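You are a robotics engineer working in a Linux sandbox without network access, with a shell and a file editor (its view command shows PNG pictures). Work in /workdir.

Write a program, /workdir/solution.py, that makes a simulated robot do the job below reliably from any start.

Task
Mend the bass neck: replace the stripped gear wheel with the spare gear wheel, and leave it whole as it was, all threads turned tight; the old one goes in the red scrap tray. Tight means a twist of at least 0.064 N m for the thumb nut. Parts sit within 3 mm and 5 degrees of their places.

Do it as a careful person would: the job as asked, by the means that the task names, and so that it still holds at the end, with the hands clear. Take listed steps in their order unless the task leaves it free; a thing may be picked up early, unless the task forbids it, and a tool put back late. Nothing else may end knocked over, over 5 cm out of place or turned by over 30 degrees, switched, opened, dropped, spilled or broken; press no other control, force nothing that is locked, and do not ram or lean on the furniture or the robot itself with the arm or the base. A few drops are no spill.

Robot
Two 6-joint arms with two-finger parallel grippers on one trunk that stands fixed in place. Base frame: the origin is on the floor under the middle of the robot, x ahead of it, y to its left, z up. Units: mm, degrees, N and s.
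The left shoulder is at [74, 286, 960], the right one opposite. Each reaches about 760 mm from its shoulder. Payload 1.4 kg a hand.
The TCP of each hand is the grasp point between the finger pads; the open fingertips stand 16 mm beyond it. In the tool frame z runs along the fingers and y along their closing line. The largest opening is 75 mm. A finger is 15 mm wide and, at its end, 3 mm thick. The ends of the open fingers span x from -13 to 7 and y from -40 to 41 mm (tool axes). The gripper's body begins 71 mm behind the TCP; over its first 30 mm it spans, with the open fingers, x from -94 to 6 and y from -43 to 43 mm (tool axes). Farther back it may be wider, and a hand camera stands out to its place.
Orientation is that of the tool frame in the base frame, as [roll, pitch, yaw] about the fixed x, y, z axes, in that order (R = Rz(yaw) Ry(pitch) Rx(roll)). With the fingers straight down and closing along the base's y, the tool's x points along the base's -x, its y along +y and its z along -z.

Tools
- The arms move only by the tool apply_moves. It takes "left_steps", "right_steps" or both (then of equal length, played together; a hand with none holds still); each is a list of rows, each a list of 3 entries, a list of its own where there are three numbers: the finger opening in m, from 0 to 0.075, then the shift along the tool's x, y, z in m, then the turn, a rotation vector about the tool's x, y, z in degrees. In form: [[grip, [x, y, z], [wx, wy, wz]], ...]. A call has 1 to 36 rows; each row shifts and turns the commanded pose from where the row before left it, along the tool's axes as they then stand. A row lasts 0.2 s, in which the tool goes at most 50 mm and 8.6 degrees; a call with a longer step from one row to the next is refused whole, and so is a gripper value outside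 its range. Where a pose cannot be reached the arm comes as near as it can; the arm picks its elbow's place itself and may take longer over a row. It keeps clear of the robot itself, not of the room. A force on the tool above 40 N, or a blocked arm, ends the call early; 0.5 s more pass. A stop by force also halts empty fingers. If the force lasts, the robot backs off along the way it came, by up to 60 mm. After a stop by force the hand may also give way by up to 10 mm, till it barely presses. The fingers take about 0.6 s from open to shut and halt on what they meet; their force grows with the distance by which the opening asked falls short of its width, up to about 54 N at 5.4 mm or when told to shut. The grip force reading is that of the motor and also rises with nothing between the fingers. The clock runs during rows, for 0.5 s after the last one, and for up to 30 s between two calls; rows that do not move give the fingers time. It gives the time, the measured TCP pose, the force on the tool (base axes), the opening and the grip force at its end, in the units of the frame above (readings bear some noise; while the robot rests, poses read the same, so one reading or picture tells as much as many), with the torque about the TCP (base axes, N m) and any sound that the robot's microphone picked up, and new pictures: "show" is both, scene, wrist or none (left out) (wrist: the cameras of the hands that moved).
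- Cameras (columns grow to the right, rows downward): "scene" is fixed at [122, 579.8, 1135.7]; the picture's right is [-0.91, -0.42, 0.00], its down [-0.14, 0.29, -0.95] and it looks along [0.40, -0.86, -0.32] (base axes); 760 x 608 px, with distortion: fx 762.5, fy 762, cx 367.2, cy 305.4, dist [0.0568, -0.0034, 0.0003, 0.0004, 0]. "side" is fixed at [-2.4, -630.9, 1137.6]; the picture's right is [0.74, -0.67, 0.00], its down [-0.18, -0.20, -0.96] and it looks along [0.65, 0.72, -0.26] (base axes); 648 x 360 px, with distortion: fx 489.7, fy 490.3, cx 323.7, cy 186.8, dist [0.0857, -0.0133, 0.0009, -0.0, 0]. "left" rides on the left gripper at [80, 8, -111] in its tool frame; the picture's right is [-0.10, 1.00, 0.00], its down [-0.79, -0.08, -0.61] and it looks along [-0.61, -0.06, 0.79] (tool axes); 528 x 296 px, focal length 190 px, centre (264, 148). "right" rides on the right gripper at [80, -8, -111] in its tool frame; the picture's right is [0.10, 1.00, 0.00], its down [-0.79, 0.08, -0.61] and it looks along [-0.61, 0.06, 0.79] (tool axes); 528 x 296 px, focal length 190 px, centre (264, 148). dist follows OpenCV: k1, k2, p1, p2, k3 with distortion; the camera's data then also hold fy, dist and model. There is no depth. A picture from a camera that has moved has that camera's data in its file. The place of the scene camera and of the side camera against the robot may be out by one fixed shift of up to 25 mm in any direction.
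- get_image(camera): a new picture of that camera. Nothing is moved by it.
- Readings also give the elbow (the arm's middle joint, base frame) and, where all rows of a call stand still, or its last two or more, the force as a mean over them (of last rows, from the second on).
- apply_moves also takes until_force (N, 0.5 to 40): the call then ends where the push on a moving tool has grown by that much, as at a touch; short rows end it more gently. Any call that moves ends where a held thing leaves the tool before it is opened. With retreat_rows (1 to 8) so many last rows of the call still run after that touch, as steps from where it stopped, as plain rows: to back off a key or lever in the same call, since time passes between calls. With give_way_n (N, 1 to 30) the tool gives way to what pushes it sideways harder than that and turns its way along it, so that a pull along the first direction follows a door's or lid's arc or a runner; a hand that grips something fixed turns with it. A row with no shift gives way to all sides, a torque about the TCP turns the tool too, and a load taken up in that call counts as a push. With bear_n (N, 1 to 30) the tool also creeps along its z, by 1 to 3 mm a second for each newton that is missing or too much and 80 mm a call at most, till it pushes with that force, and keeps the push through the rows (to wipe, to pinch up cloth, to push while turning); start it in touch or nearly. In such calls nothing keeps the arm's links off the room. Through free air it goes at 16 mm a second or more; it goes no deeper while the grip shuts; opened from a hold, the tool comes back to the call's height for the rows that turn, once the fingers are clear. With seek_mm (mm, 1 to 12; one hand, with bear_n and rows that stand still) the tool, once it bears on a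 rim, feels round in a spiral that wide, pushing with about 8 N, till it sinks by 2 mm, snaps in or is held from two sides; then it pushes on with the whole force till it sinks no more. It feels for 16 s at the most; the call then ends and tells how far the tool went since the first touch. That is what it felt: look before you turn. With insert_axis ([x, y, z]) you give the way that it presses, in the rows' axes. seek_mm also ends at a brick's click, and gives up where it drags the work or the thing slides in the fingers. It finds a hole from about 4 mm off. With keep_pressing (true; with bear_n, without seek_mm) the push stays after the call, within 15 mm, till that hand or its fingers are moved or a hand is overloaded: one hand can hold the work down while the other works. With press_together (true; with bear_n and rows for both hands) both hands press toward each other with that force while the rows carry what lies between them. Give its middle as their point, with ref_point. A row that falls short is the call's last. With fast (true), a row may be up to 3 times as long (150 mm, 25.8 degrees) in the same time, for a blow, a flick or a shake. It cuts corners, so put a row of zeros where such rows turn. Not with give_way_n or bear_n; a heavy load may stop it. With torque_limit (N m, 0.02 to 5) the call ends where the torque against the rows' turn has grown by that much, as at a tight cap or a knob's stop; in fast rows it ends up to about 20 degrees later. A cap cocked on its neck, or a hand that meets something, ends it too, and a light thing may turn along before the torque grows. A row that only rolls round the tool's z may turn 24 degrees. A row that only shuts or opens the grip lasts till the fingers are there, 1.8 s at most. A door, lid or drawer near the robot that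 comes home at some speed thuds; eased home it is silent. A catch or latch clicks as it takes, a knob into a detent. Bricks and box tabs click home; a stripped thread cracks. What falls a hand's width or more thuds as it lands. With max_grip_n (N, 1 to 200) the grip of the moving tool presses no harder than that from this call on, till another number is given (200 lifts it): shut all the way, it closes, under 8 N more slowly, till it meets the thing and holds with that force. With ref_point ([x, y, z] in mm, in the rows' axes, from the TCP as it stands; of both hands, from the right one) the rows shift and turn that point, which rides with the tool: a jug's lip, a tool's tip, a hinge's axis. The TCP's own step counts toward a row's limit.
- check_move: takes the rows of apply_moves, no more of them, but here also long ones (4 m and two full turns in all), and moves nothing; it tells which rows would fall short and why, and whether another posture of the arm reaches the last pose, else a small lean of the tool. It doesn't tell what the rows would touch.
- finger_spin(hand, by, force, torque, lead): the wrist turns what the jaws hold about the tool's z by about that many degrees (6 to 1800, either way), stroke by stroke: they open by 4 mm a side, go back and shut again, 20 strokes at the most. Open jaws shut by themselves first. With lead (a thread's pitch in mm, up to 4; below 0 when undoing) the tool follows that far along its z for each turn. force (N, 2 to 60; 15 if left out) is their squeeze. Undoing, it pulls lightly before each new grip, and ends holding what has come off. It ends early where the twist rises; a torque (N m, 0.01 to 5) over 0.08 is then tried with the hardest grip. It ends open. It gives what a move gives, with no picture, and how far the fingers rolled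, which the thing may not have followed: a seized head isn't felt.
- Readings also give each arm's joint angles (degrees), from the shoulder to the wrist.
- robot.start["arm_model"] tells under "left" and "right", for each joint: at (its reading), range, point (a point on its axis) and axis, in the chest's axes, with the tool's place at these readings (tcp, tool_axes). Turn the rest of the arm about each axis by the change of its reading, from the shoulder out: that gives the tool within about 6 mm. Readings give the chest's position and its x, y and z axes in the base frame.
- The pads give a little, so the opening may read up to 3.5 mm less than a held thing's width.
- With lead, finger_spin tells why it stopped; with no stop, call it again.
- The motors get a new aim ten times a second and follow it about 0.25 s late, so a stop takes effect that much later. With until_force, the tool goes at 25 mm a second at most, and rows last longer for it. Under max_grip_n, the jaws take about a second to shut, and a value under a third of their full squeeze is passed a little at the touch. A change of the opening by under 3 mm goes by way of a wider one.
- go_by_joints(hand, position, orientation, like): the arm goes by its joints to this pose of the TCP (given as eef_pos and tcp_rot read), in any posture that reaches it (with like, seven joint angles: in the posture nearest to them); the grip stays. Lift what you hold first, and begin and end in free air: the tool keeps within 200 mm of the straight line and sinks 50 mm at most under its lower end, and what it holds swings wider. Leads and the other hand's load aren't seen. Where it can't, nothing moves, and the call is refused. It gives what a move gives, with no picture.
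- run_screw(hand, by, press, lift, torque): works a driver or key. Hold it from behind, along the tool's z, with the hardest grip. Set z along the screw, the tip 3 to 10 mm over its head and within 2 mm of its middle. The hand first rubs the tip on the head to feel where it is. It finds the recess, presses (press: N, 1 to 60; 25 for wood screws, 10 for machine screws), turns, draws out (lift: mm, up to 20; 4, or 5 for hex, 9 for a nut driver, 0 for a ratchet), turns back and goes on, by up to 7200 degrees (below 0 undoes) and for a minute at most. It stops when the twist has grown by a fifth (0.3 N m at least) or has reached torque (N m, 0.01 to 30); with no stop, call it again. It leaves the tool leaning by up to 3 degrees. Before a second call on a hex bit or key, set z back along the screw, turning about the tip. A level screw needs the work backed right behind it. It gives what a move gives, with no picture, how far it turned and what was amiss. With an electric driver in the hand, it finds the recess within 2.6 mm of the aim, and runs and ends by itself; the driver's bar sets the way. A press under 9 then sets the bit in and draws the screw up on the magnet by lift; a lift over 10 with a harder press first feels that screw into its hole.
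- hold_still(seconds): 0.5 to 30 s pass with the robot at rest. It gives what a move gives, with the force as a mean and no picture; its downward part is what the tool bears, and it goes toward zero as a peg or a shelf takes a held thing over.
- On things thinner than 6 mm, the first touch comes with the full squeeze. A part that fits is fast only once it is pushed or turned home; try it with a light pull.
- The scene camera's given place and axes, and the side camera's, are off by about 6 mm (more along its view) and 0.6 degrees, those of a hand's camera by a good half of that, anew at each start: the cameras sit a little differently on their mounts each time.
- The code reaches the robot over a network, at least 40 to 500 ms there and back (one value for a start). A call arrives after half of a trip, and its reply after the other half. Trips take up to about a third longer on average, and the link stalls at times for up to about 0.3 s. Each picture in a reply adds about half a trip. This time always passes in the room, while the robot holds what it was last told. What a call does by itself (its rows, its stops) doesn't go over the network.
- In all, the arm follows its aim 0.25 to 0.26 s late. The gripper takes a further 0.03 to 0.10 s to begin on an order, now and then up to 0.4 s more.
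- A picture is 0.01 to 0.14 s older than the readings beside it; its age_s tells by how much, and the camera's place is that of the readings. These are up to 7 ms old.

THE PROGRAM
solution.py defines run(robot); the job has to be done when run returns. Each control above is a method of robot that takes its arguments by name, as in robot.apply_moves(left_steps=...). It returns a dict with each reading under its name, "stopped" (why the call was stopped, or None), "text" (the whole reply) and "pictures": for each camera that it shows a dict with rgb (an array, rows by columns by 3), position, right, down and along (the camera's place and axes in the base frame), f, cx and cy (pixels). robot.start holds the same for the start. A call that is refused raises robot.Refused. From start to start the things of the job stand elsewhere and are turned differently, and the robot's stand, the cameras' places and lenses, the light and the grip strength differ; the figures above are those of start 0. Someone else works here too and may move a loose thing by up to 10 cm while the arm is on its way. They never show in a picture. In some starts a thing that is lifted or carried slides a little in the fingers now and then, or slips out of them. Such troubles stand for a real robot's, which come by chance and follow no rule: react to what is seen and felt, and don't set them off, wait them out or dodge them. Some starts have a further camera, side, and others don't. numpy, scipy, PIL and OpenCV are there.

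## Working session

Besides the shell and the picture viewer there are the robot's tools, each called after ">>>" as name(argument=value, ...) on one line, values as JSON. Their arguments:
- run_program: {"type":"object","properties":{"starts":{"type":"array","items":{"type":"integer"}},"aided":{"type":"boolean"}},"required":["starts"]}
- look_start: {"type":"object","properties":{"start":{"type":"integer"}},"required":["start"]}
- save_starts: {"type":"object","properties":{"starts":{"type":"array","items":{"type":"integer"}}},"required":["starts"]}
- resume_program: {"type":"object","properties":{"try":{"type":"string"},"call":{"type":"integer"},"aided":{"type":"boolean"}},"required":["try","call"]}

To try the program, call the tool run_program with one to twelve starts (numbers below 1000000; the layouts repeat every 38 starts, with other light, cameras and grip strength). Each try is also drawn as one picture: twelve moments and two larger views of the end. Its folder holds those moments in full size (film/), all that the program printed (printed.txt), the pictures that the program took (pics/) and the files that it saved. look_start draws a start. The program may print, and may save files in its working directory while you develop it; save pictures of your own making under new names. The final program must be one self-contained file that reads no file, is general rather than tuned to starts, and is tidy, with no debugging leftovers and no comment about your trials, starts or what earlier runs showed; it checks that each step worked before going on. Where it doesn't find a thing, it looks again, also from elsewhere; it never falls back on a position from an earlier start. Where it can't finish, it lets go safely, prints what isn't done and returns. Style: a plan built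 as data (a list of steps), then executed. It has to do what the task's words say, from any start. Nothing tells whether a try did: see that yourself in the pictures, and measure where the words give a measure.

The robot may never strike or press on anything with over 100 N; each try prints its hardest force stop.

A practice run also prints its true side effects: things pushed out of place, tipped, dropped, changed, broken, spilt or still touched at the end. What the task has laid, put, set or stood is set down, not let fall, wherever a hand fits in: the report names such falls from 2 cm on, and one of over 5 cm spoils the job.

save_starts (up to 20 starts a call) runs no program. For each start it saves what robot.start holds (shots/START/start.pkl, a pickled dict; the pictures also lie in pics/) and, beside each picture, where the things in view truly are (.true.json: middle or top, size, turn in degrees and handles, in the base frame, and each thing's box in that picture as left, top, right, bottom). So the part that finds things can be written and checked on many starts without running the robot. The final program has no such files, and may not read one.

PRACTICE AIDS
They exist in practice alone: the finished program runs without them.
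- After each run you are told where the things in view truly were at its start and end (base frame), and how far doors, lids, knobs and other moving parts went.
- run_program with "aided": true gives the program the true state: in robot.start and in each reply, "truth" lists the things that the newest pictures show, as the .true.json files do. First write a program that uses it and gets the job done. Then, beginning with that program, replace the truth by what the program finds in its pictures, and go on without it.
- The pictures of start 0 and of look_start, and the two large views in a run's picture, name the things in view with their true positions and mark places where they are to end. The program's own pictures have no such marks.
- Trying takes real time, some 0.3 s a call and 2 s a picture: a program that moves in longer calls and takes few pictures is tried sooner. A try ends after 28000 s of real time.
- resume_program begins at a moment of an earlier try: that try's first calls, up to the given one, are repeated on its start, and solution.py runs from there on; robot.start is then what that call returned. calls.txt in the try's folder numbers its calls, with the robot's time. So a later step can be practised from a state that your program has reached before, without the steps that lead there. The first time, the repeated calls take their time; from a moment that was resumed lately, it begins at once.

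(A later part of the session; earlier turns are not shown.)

View /workdir/pics/m0.png

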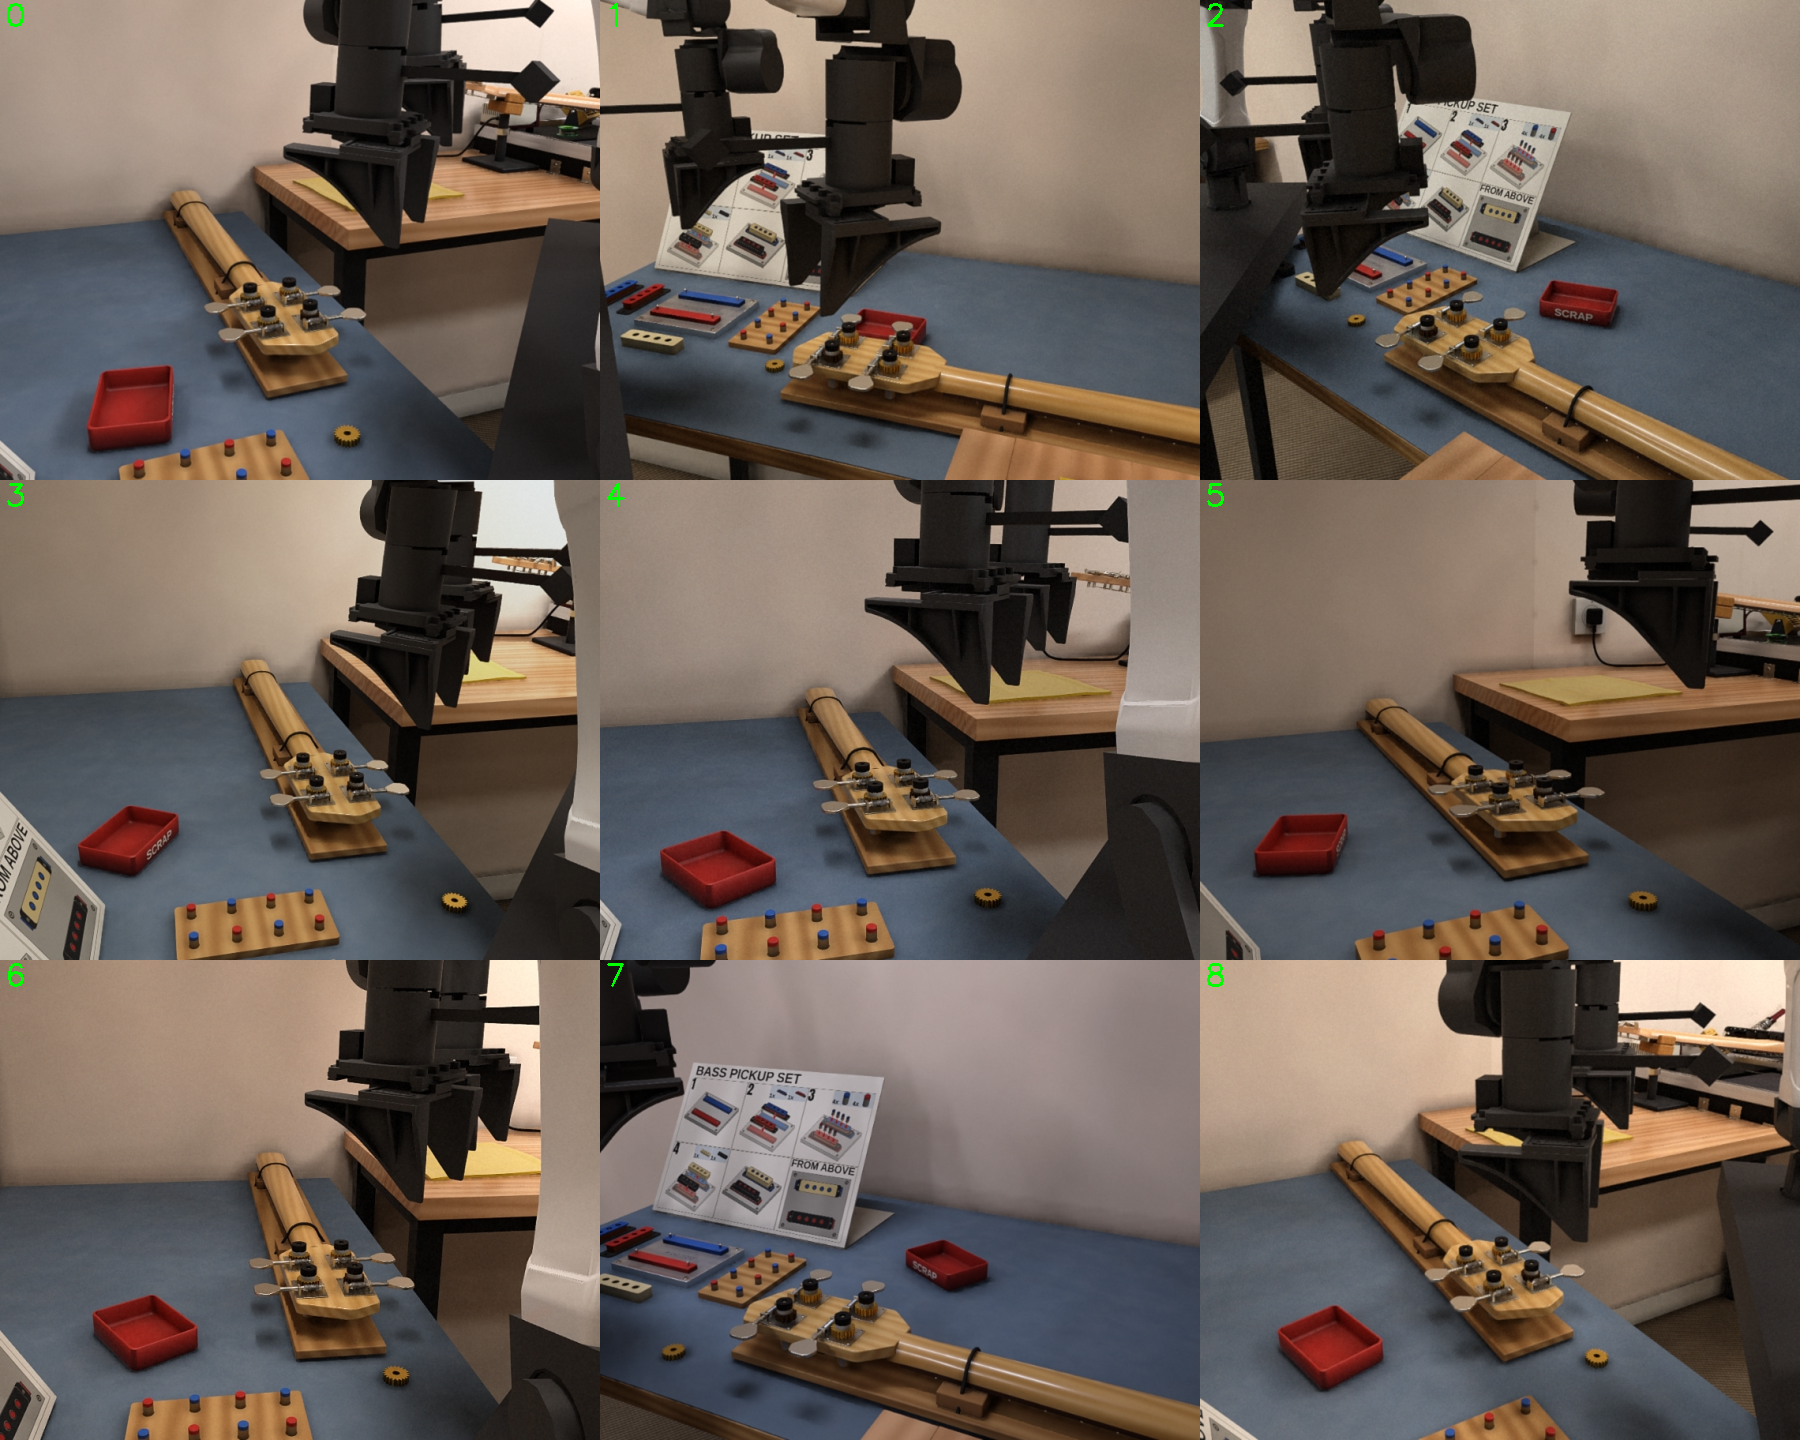

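View /workdir/pics/m1.png

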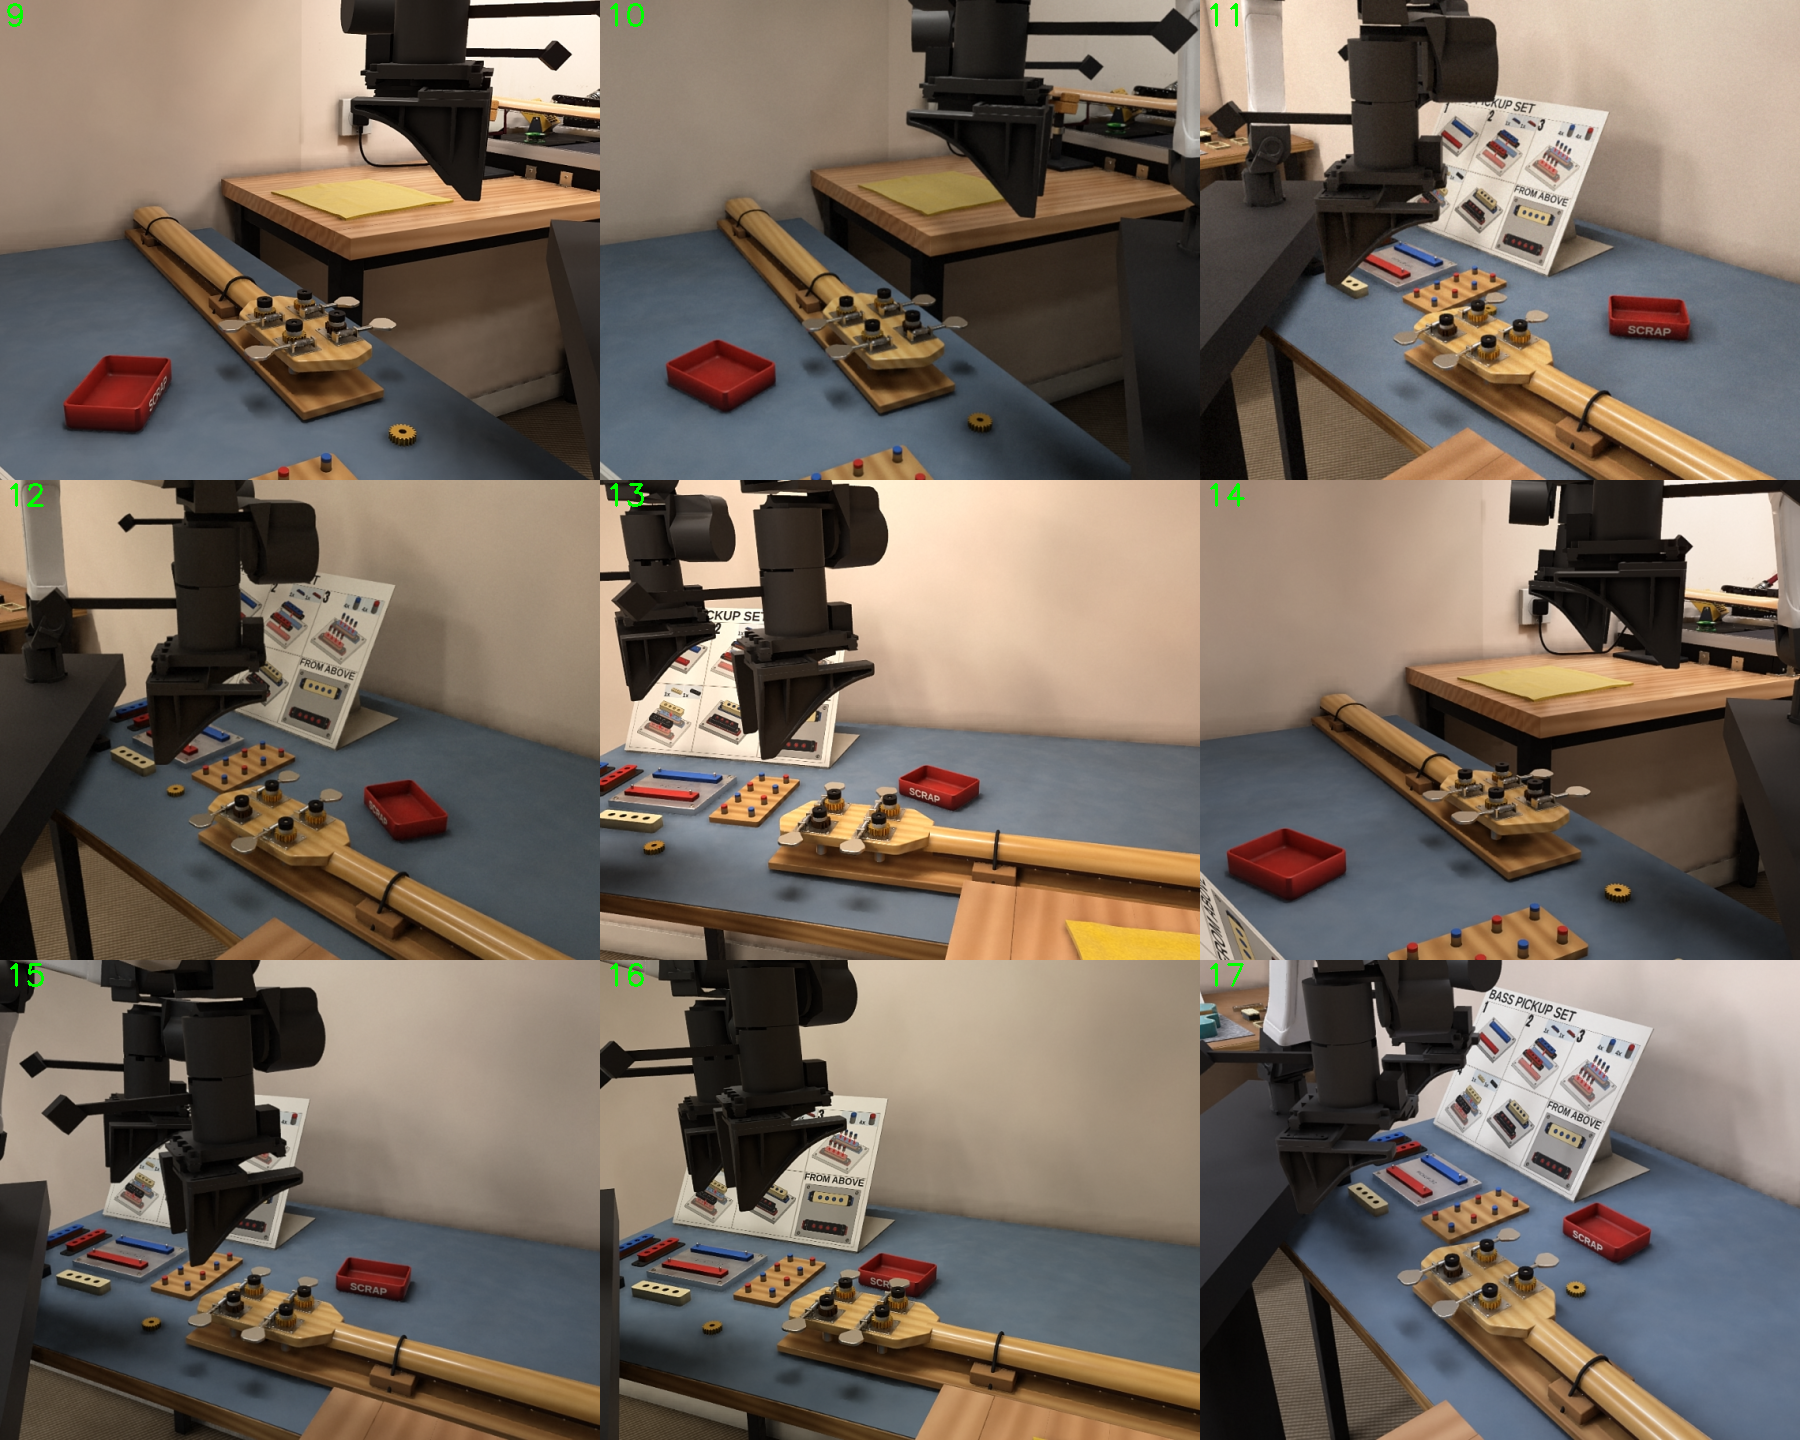

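```bash
cd /workdir; cat > lib0.py <<'E'
import numpy as np, cv2, pickle, os, sys, time
from scipy.spatial.transform import Rotation as Rot
np.set_printoptions(precision=2,suppress=True,linewidth=200)
def rpy(a): return Rot.from_euler('xyz',a,degrees=True).as_matrix()
def down(yaw): return rpy([180,0,180+yaw])
class Arm:
    def __init__(s,robot,side):
        s.r=robot; s.side=side; s.last=robot.start
        s.p=np.array(robot.start[side+'_eef_pos'],float); s.R=rpy(robot.start[side+'_tcp_rot']); s.g=robot.start[side+'_opening']
        s.g=min(s.g,75)
    def pos(s): return np.array(s.last[s.side+'_eef_pos'],float)
    def rot(s): return rpy(s.last[s.side+'_tcp_rot'])
    def rep(s,tag=''):
        l=s.last;k=s.side
        print(tag,'t',l['clock'],'cmd',s.p,'pos',l[k+'_eef_pos'],'rot',l[k+'_tcp_rot'],'F',l[k+'_contact_force'],'T',l[k+'_torque'],'op',l[k+'_opening'],l[k+'_gripper_force'],'J',l[k+'_joint angles'],l['stopped'])
    def go(s,p=None,R=None,g=None,step=30,hold=0,**kw):
        p=s.p if p is None else np.array(p,float); R=s.R if R is None else R
        if g is not None: s.g=g
        rv=Rot.from_matrix(s.R.T@R).as_rotvec(degrees=True)
        n=int(max(1,np.ceil(np.linalg.norm(p-s.p)/step),np.ceil(np.linalg.norm(rv)/7)))
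        rows=[];Rc=s.R.copy();dR=Rot.from_rotvec(rv/n,degrees=True).as_matrix()
        for i in range(n):
            rows.append([s.g/1000,list(Rc.T@(p-s.p)/n/1000),list(rv/n)]); Rc=Rc@dR
        rows+=[[s.g/1000,[0,0,0],[0,0,0]]]*hold
        s.last=s.r.apply_moves(**{s.side+'_steps':rows},**kw)
        s.p=p;s.R=R
        return s.last
E
cat lib0.py > solution.py; cat >> solution.py <<'E'
def run(robot):
    print(os.getcwd(),os.listdir('.'),os.path.exists('/workdir/lib0.py'))
    print([x for x in dir(robot) if x[0]!='_'])
    L=Arm(robot,'left');R=Arm(robot,'right')
    L.go([260,300,1000]);L.rep()
    log=[]
    for p,yaw in [([404,-61,950],0),([404,-61,900],0),([404,-61,870],0),([404,-61,850],0),([404,-61,850],45),([404,-61,850],-45),([460,-61,850],0)]:
        o=R.go(p,down(yaw),show='wrist');R.rep()
        log.append(o)
    print(o['text']); print(o.keys()); print(o['truth'])
    o=robot.get_image(camera='scene'); print(o.keys())
    pickle.dump(log,open('log.pkl','wb'))
E
```

```text
(no output)
```

>>> run_program(starts=[0], aided=true)

```text
start 0: the program ran to its end; ended at 20 s after 9 calls; force stops 0; side effects: none; picture: runs/003_start0/film.png
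truly, at the start (base frame, mm): brass gear wheel middle [458.0, -115.0, 805.0], turned 135.0 degrees; nylon thrust washer middle [458.0, -115.0, 812.0], turned 135.0 degrees; brass gear wheel middle [496.0, -76.0, 805.0], turned 135.0 degrees; nylon thrust washer middle [496.0, -76.0, 812.0], turned 135.0 degrees; spare gear wheel middle [309.0, 65.0, 744.0], turned -153.0 degrees; nylon thrust washer middle [404.0, -61.0, 812.0], turned 135.0 degrees; brass gear wheel middle [443.0, -23.0, 805.0], turned 135.0 degrees; nylon thrust washer middle [443.0, -23.0, 812.0], turned 135.0 degrees; thumb nut middle [458.0, -115.0, 818.0], turned 135.0 degrees; thumb nut middle [496.0, -76.0, 818.0], turned 135.0 degrees; thumb nut middle [404.0, -61.0, 818.0], turned 135.0 degrees; thumb nut middle [443.0, -23.0, 818.0], turned 135.0 degrees; stripped gear wheel middle [404.0, -61.0, 805.0], turned 135.0 degrees; red scrap tray top [530.0, 123.0, 744.0], turned -56.0 degrees; red pole magnet middle [339.0, 144.0, 752.0], turned -45.0 degrees; blue pole magnet middle [371.0, 113.0, 752.0], turned -45.0 degrees
truly, at the end (base frame, mm): brass gear wheel middle [458.0, -115.0, 805.0], turned 135.0 degrees; nylon thrust washer middle [458.0, -115.0, 812.0], turned 135.0 degrees; brass gear wheel middle [496.0, -76.0, 805.0], turned 135.0 degrees; nylon thrust washer middle [496.0, -76.0, 812.0], turned 135.0 degrees; spare gear wheel middle [309.0, 65.0, 744.0], turned -153.0 degrees; nylon thrust washer middle [404.0, -61.0, 812.0], turned 135.0 degrees; brass gear wheel middle [443.0, -23.0, 805.0], turned 135.0 degrees; nylon thrust washer middle [443.0, -23.0, 812.0], turned 135.0 degrees; thumb nut middle [458.0, -115.0, 818.0], turned 135.0 degrees; thumb nut middle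 [496.0, -76.0, 818.0], turned 135.0 degrees; thumb nut middle [404.0, -61.0, 818.0], turned 135.0 degrees; thumb nut middle [443.0, -23.0, 818.0], turned 135.0 degrees; stripped gear wheel middle [404.0, -61.0, 805.0], turned 135.0 degrees; red scrap tray top [530.0, 123.0, 744.0], turned -56.0 degrees; blue pole magnet middle [371.0, 113.0, 752.0], turned -45.0 degrees; scrap tray middle [530.0, 123.0, 754.0], turned -56.0 degrees
right_opening', 'right_gripper_force', 'right_joint angles', 'right_elbow', "right joints allow a turn about the tool's z of", 'chest position', 'chest axes', 'truth', 'pictures'])
[{'name': 'brass gear wheel', 'centre': [458.0, -115.0, 805.0], 'size': [26.0, 26.0, 8.0], 'yaw': 135.0, 'tilt': 0, 'foot_top_z': [801.0, 809.0]}, {'name': 'nylon thrust washer', 'centre': [458.0, -115.0, 812.0], 'size': [16.0, 16.0, 5.0], 'yaw': 135.0, 'tilt': 0, 'foot_top_z': [809.0, 814.0]}, {'name': 'brass gear wheel', 'centre': [496.0, -76.0, 805.0], 'size': [26.0, 26.0, 8.0], 'yaw': 135.0, 'tilt': 0, 'foot_top_z': [801.0, 809.0]}, {'name': 'nylon thrust washer', 'centre': [496.0, -76.0, 812.0], 'size': [16.0, 16.0, 5.0], 'yaw': 135.0, 'tilt': 0, 'foot_top_z': [809.0, 814.0]}, {'name': 'spare gear wheel', 'centre': [309.0, 65.0, 744.0], 'size': [26.0, 26.0, 8.0], 'yaw': -153.0, 'tilt': 0, 'foot_top_z': [740.0, 748.0]}, {'name': 'nylon thrust washer', 'centre': [404.0, -61.0, 812.0], 'size': [16.0, 16.0, 5.0], 'yaw': 135.0, 'tilt': 0, 'foot_top_z': [809.0, 814.0]}, {'name': 'brass gear wheel', 'centre': [443.0, -23.0, 805.0], 'size': [26.0, 26.0, 8.0], 'yaw': 135.0, 'tilt': 0, 'foot_top_z': [801.0, 809.0]}, {'name': 'nylon thrust washer', 'centre': [443.0, -23.0, 812.0], 'size': [16.0, 16.0, 5.0], 'yaw': 135.0, 'tilt': 0, 'foot_top_z': [809.0, 814.0]}, {'name':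 'thumb nut', 'centre': [458.0, -115.0, 818.0], 'size': [18.0, 18.0, 8.0], 'yaw': 135.0, 'tilt': 0, 'foot_top_z': [814.0, 822.0]}, {'name': 'thumb nut', 'centre': [496.0, -76.0, 818.0], 'size': [18.0, 18.0, 8.0], 'yaw': 135.0, 'tilt': 0, 'foot_top_z': [814.0, 822.0]}, {'name': 'thumb nut', 'centre': [404.0, -61.0, 818.0], 'size': [18.0, 18.0, 8.0], 'yaw': 135.0, 'tilt': 0, 'foot_top_z': [814.0, 822.0]}, {'name': 'thumb nut', 'centre': [443.0, -23.0, 818.0], 'size': [18.0, 18.0, 8.0], 'yaw': 135.0, 'tilt': 0, 'foot_top_z': [814.0, 822.0]}, {'name': 'stripped gear wheel', 'centre': [404.0, -61.0, 805.0], 'size': [26.0, 26.0, 8.0], 'yaw': 135.0, 'tilt': 0, 'foot_top_z': [801.0, 809.0]}, {'name': 'red scrap tray', 'top': [530.0, 123.0, 744.0], 'size': [100.0, 70.0], 'yaw': -56.0}, {'name': 'blue pole magnet', 'centre': [371.0, 113.0, 752.0], 'size': [10.0, 10.0, 19.0], 'yaw': -45.0, 'tilt': 0, 'foot_top_z': [743.0, 762.0]}, {'name': 'scrap tray', 'centre': [530.0, 123.0, 754.0], 'size': [110.0, 80.0, 28.0], 'yaw': -56.0, 'tilt': 0, 'foot_top_z': [740.0, 768.0]}]
dict_keys(['stopped', 'text', 'taken', 'truth', 'pictures'])
```

```bash
cd /workdir; ls -R runs/003_start0 | head -60; cut -c1-900 runs/003_start0/printed.txt | head -40; cat runs/003_start0/calls.txt | cut -c1-200
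```

```text
runs/003_start0:
calls.txt
film
film.png
log.pkl
pics
printed.txt
solution.py

runs/003_start0/film:
00_0s.png
01_0s.png
02_5s.png
03_5s.png
04_12s.png
05_12s.png
06_19s.png
07_19s.png
08_19s.png
09_19s.png
10_20s.png
11_20s.png

runs/003_start0/pics:
000_left.json
000_left.png
000_right.json
000_right.png
000_scene.json
000_scene.png
000_side.json
000_side.png
002_right.json
002_right.png
004_right.json
004_right.png
005_right.json
005_right.png
006_right.json
006_right.png
007_right.json
007_right.png
009_right.json
009_right.png
010_right.json
010_right.png
012_scene.json
012_scene.png
/workdir/runs/003_start0 ['.link', 'solution.py', 'printed.txt', 'pics'] True
['Refused', 'start']
 t 2.6 cmd [ 260.  300. 1000.] pos [260.5, 301.4, 1000.3] rot [179.5, -0.5, 180.0] F [1.5, -0.9, -1.3] T [0.07, -0.02, 0.06] op 75.1 0.1 J [0.1, -5.5, 0.0, 105.2, 80.7, 90.5, 0.1] None
 t 5.0 cmd [404. -61. 950.] pos [415.6, -55.3, 946.9] rot [178.2, 2.7, 179.9] F [-0.1, -1.7, -1.9] T [0.23, -0.29, 0.06] op 75.1 0.0 J [31.4, 44.9, 0.0, 49.4, 82.5, 89.8, 31.5] None
 t 6.7 cmd [404. -61. 900.] pos [403.6, -61.2, 896.7] rot [-179.8, -0.7, 179.9] F [6.0, 3.3, 1.2] T [0.0, 0.04, -0.03] op 75.1 0.0 J [31.6, 44.8, 0.0, 61.4, 74.5, 89.8, 31.6] None
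 t 8.2 cmd [404. -61. 870.] pos [403.6, -61.5, 868.7] rot [-180.0, -0.4, 179.9] F [4.0, 3.0, 0.6] T [0.0, 0.06, 0.0] op 75.1 0.1 J [31.5, 45.2, 0.0, 67.2, 68.0, 89.8, 31.7] None
 t 9.5 cmd [404. -61. 850.] pos [405.6, -59.9, 853.9] rot [179.6, 0.3, 179.9] F [2.3, 1.5, 2.1] T [-0.01, 0.05, -0.05] op 75.1 0.1 J [31.6, 45.6, 0.0, 69.7, 64.2, 89.8, 31.7] None
 t 12.1 cmd [404. -61. 850.] pos [405.0, -61.2, 849.7] rot [180.0, 0.0, -135.5] F [-1.4, -1.0, 0.0] T [-0.02, -0.01, -0.03] op 75.1 0.1 J [35.6, 47.7, 0.0, 67.0, 65.3, 90.0, -8.9] None
 t 15.9 cmd [404. -61. 850.] pos [402.4, -59.6, 847.4] rot [-179.5, -0.2, 135.3] F [5.5, 3.2, 0.4] T [-0.04, 0.06, 0.09] op 75.1 0.1 J [29.2, 40.0, 0.0, 81.0, 59.5, 90.0, 73.9] None
 t 18.6 cmd [460. -61. 850.] pos [459.0, -61.5, 849.4] rot [-179.9, 0.0, 180.0] F [-8.6, -4.4, -0.7] T [0.06, 0.0, -0.07] op 75.1 0.0 J [28.3, 61.0, 0.0, 42.4, 76.6, 90.1, 28.3] None
clock: 18.6
left_eef_pos: [260.6, 301.6, 1000.4]
left_tcp_rot: [179.5, -0.4, 180.0]
left_contact_force: [-0.3, -0.5, 0.1]
left_torque: [0.06, 0.03, 0.03]
left_opening: 75.1
left_gripper_force: 0.1
left_joint angles: [0.0, -5.5, 0.0, 105.2, 80.7, 90.5, -0.1]
left_elbow: [55.0, 299.9, 1223.0]
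right_eef_pos: [459.0, -61.5, 849.4]
right_tcp_rot: [-179.9, 0.0, 180.0]
right_contact_force: [-8.6, -4.4, -0.7]
right_torque: [0.06, 0.0, -0.07]
right_opening: 75.1
right_gripper_force: 0.0
right_joint angles: [28.3, 61.0, 0.0, 42.4, 76.6, 90.1, 28.3]
right_elbow: [281.1, -180.9, 1087.9]
right joints allow a turn about the tool's z of: [90.0, -150.0]
chest position: [-0.1, -0.1, 960.0]
chest axes: [[1.0, 0.0, 0.0], [0.0, 1.0, 0.0], [0.0, 0.0, 1.0]]
dict_keys(['stopped', 'text', 'clock', 'left_eef_pos', 'left_tcp_rot', 'left_contact_force', 'left_torque', 'left_opening', 'left_gripper_force', 'left_joint angles', 'left_elbow', 'right_eef_pos', 'right_tcp_rot', 'right_contact_force', 'right_torque', 'right_opening', 'right_gripper_force', 'right_joint angles', 'right_elbow', "right joints allow a turn about the tool's z of", 'chest position', 'chest axes', 'truth', 'pictures'])
[{'name': 'brass gear wheel', 'centre': [458.0, -115.0, 805.0], 'size': [26.0, 26.0, 8.0], 'yaw': 135.0, 'tilt': 0, 'foot_top_z': [801.0, 809.0]}, {'name': 'nylon thrust washer', 'centre': [458.0, -115.0, 812.0], 'size': [16.0, 16.0, 5.0], 'yaw': 135.0, 'tilt': 0, 'foot_top_z': [809.0, 814.0]}, {'name': 'brass gear wheel', 'centre': [496.0, -76.0, 805.0], 'size': [26.0, 26.0, 8.0], 'yaw': 135.0, 'tilt': 0, 'foot_top_z': [801.0, 809.0]}, {'name': 'nylon thrust washer', 'centre': [496.0, -76.0, 812.0], 'size': [16.0, 16.0, 5.0], 'yaw': 135.0, 'tilt': 0, 'foot_top_z': [809.0, 814.0]}, {'name': 'spare gear wheel', 'centre': [309.0, 65.0, 744.0], 'size': [26.0, 26.0, 8.0], 'yaw': -153.0, 'tilt': 0, 'foot_top_z': [740.0, 748.0]}, {'name': 'nylon thrust washer', 'centre': [404.0, -61.0, 812.0], 'size': [16.0, 16.0, 5.0], 'yaw': 135.0, 'tilt': 0, 'foot_top_z': [809.0, 814.0]}, {'name': 'brass ge
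dict_keys(['stopped', 'text', 'taken', 'truth', 'pictures'])
1 2.6 s apply_moves
2 5.0 s apply_moves
3 6.7 s apply_moves
4 8.2 s apply_moves
5 9.5 s apply_moves
6 12.1 s apply_moves
7 15.9 s apply_moves
8 18.6 s apply_moves
9 19.3 s get_image
```

```bash
cd /workdir; cat > mont.py <<'E'
import sys,cv2,numpy as np
# usage: mont.py out scale cols x0,y0,x1,y1|all files...
out,sc,cols,box=sys.argv[1],float(sys.argv[2]),int(sys.argv[3]),sys.argv[4]
ims=[]
for f in sys.argv[5:]:
    im=cv2.imread(f)
    if box!='all':
        x0,y0,x1,y1=map(int,box.split(',')); im=im[y0:y1,x0:x1]
    im=cv2.resize(im,None,fx=sc,fy=sc,interpolation=cv2.INTER_CUBIC if sc>1 else cv2.INTER_AREA)
    cv2.putText(im,f.split('/')[-1][:-4],(3,14),0,.5,(0,255,0),1)
    ims.append(im)
h=max(i.shape[0] for i in ims);w=max(i.shape[1] for i in ims)
ims=[cv2.copyMakeBorder(i,0,h-i.shape[0],0,w-i.shape[1],0) for i in ims]
while len(ims)%cols: ims.append(ims[0]*0)
cv2.imwrite(out,np.vstack([np.hstack(ims[i:i+cols]) for i in range(0,len(ims),cols)]))
E
P=runs/003_start0/pics; python3 mont.py pics/a.png 1.6 2 all $P/004_right.png $P/006_right.png $P/007_right.png $P/009_right.png
```

```text
(no output)
```

View /workdir/pics/a.png

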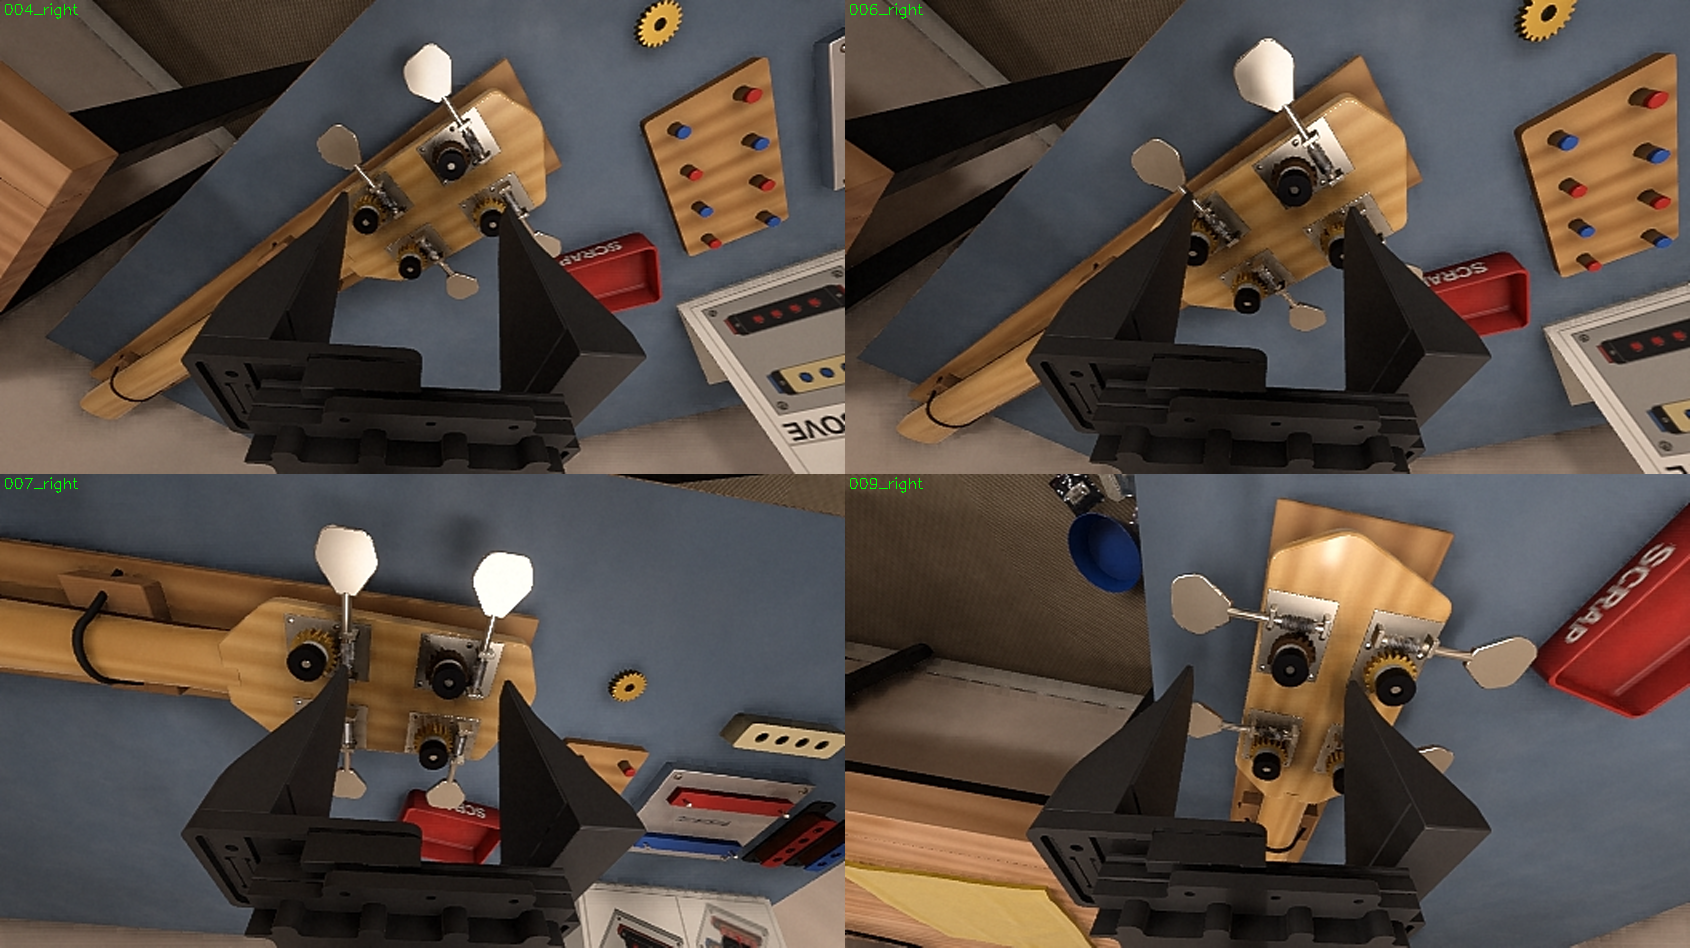

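```bash
cd /workdir; P=runs/003_start0/pics; python3 mont.py pics/a.png 6 2 210,70,360,190 $P/006_right.png $P/007_right.png $P/009_right.png $P/010_right.png; python3 - <<'E'
import pickle,cv2,numpy as np,json
ims=[]
for s in [1,2,13,16,17,0]:
    d=pickle.load(open(f'/workdir/shots/{s}/start.pkl','rb'))
    t=[t for t in json.load(open(f'/workdir/shots/{s}/pics/000_scene.true.json'))['things'] if t['name']=='stripped gear wheel'][0]
    b=t['box'];cx,cy=(b[0]+b[2])//2,(b[1]+b[3])//2
    ims.append(cv2.resize(d['pictures']['scene']['rgb'][cy-40:cy+30,cx-40:cx+50,::-1],None,fx=6,fy=6,interpolation=cv2.INTER_CUBIC))
cv2.imwrite('/workdir/pics/b.png',np.vstack([np.hstack(ims[:3]),np.hstack(ims[3:])]))
E
```

```text
(no output)
```

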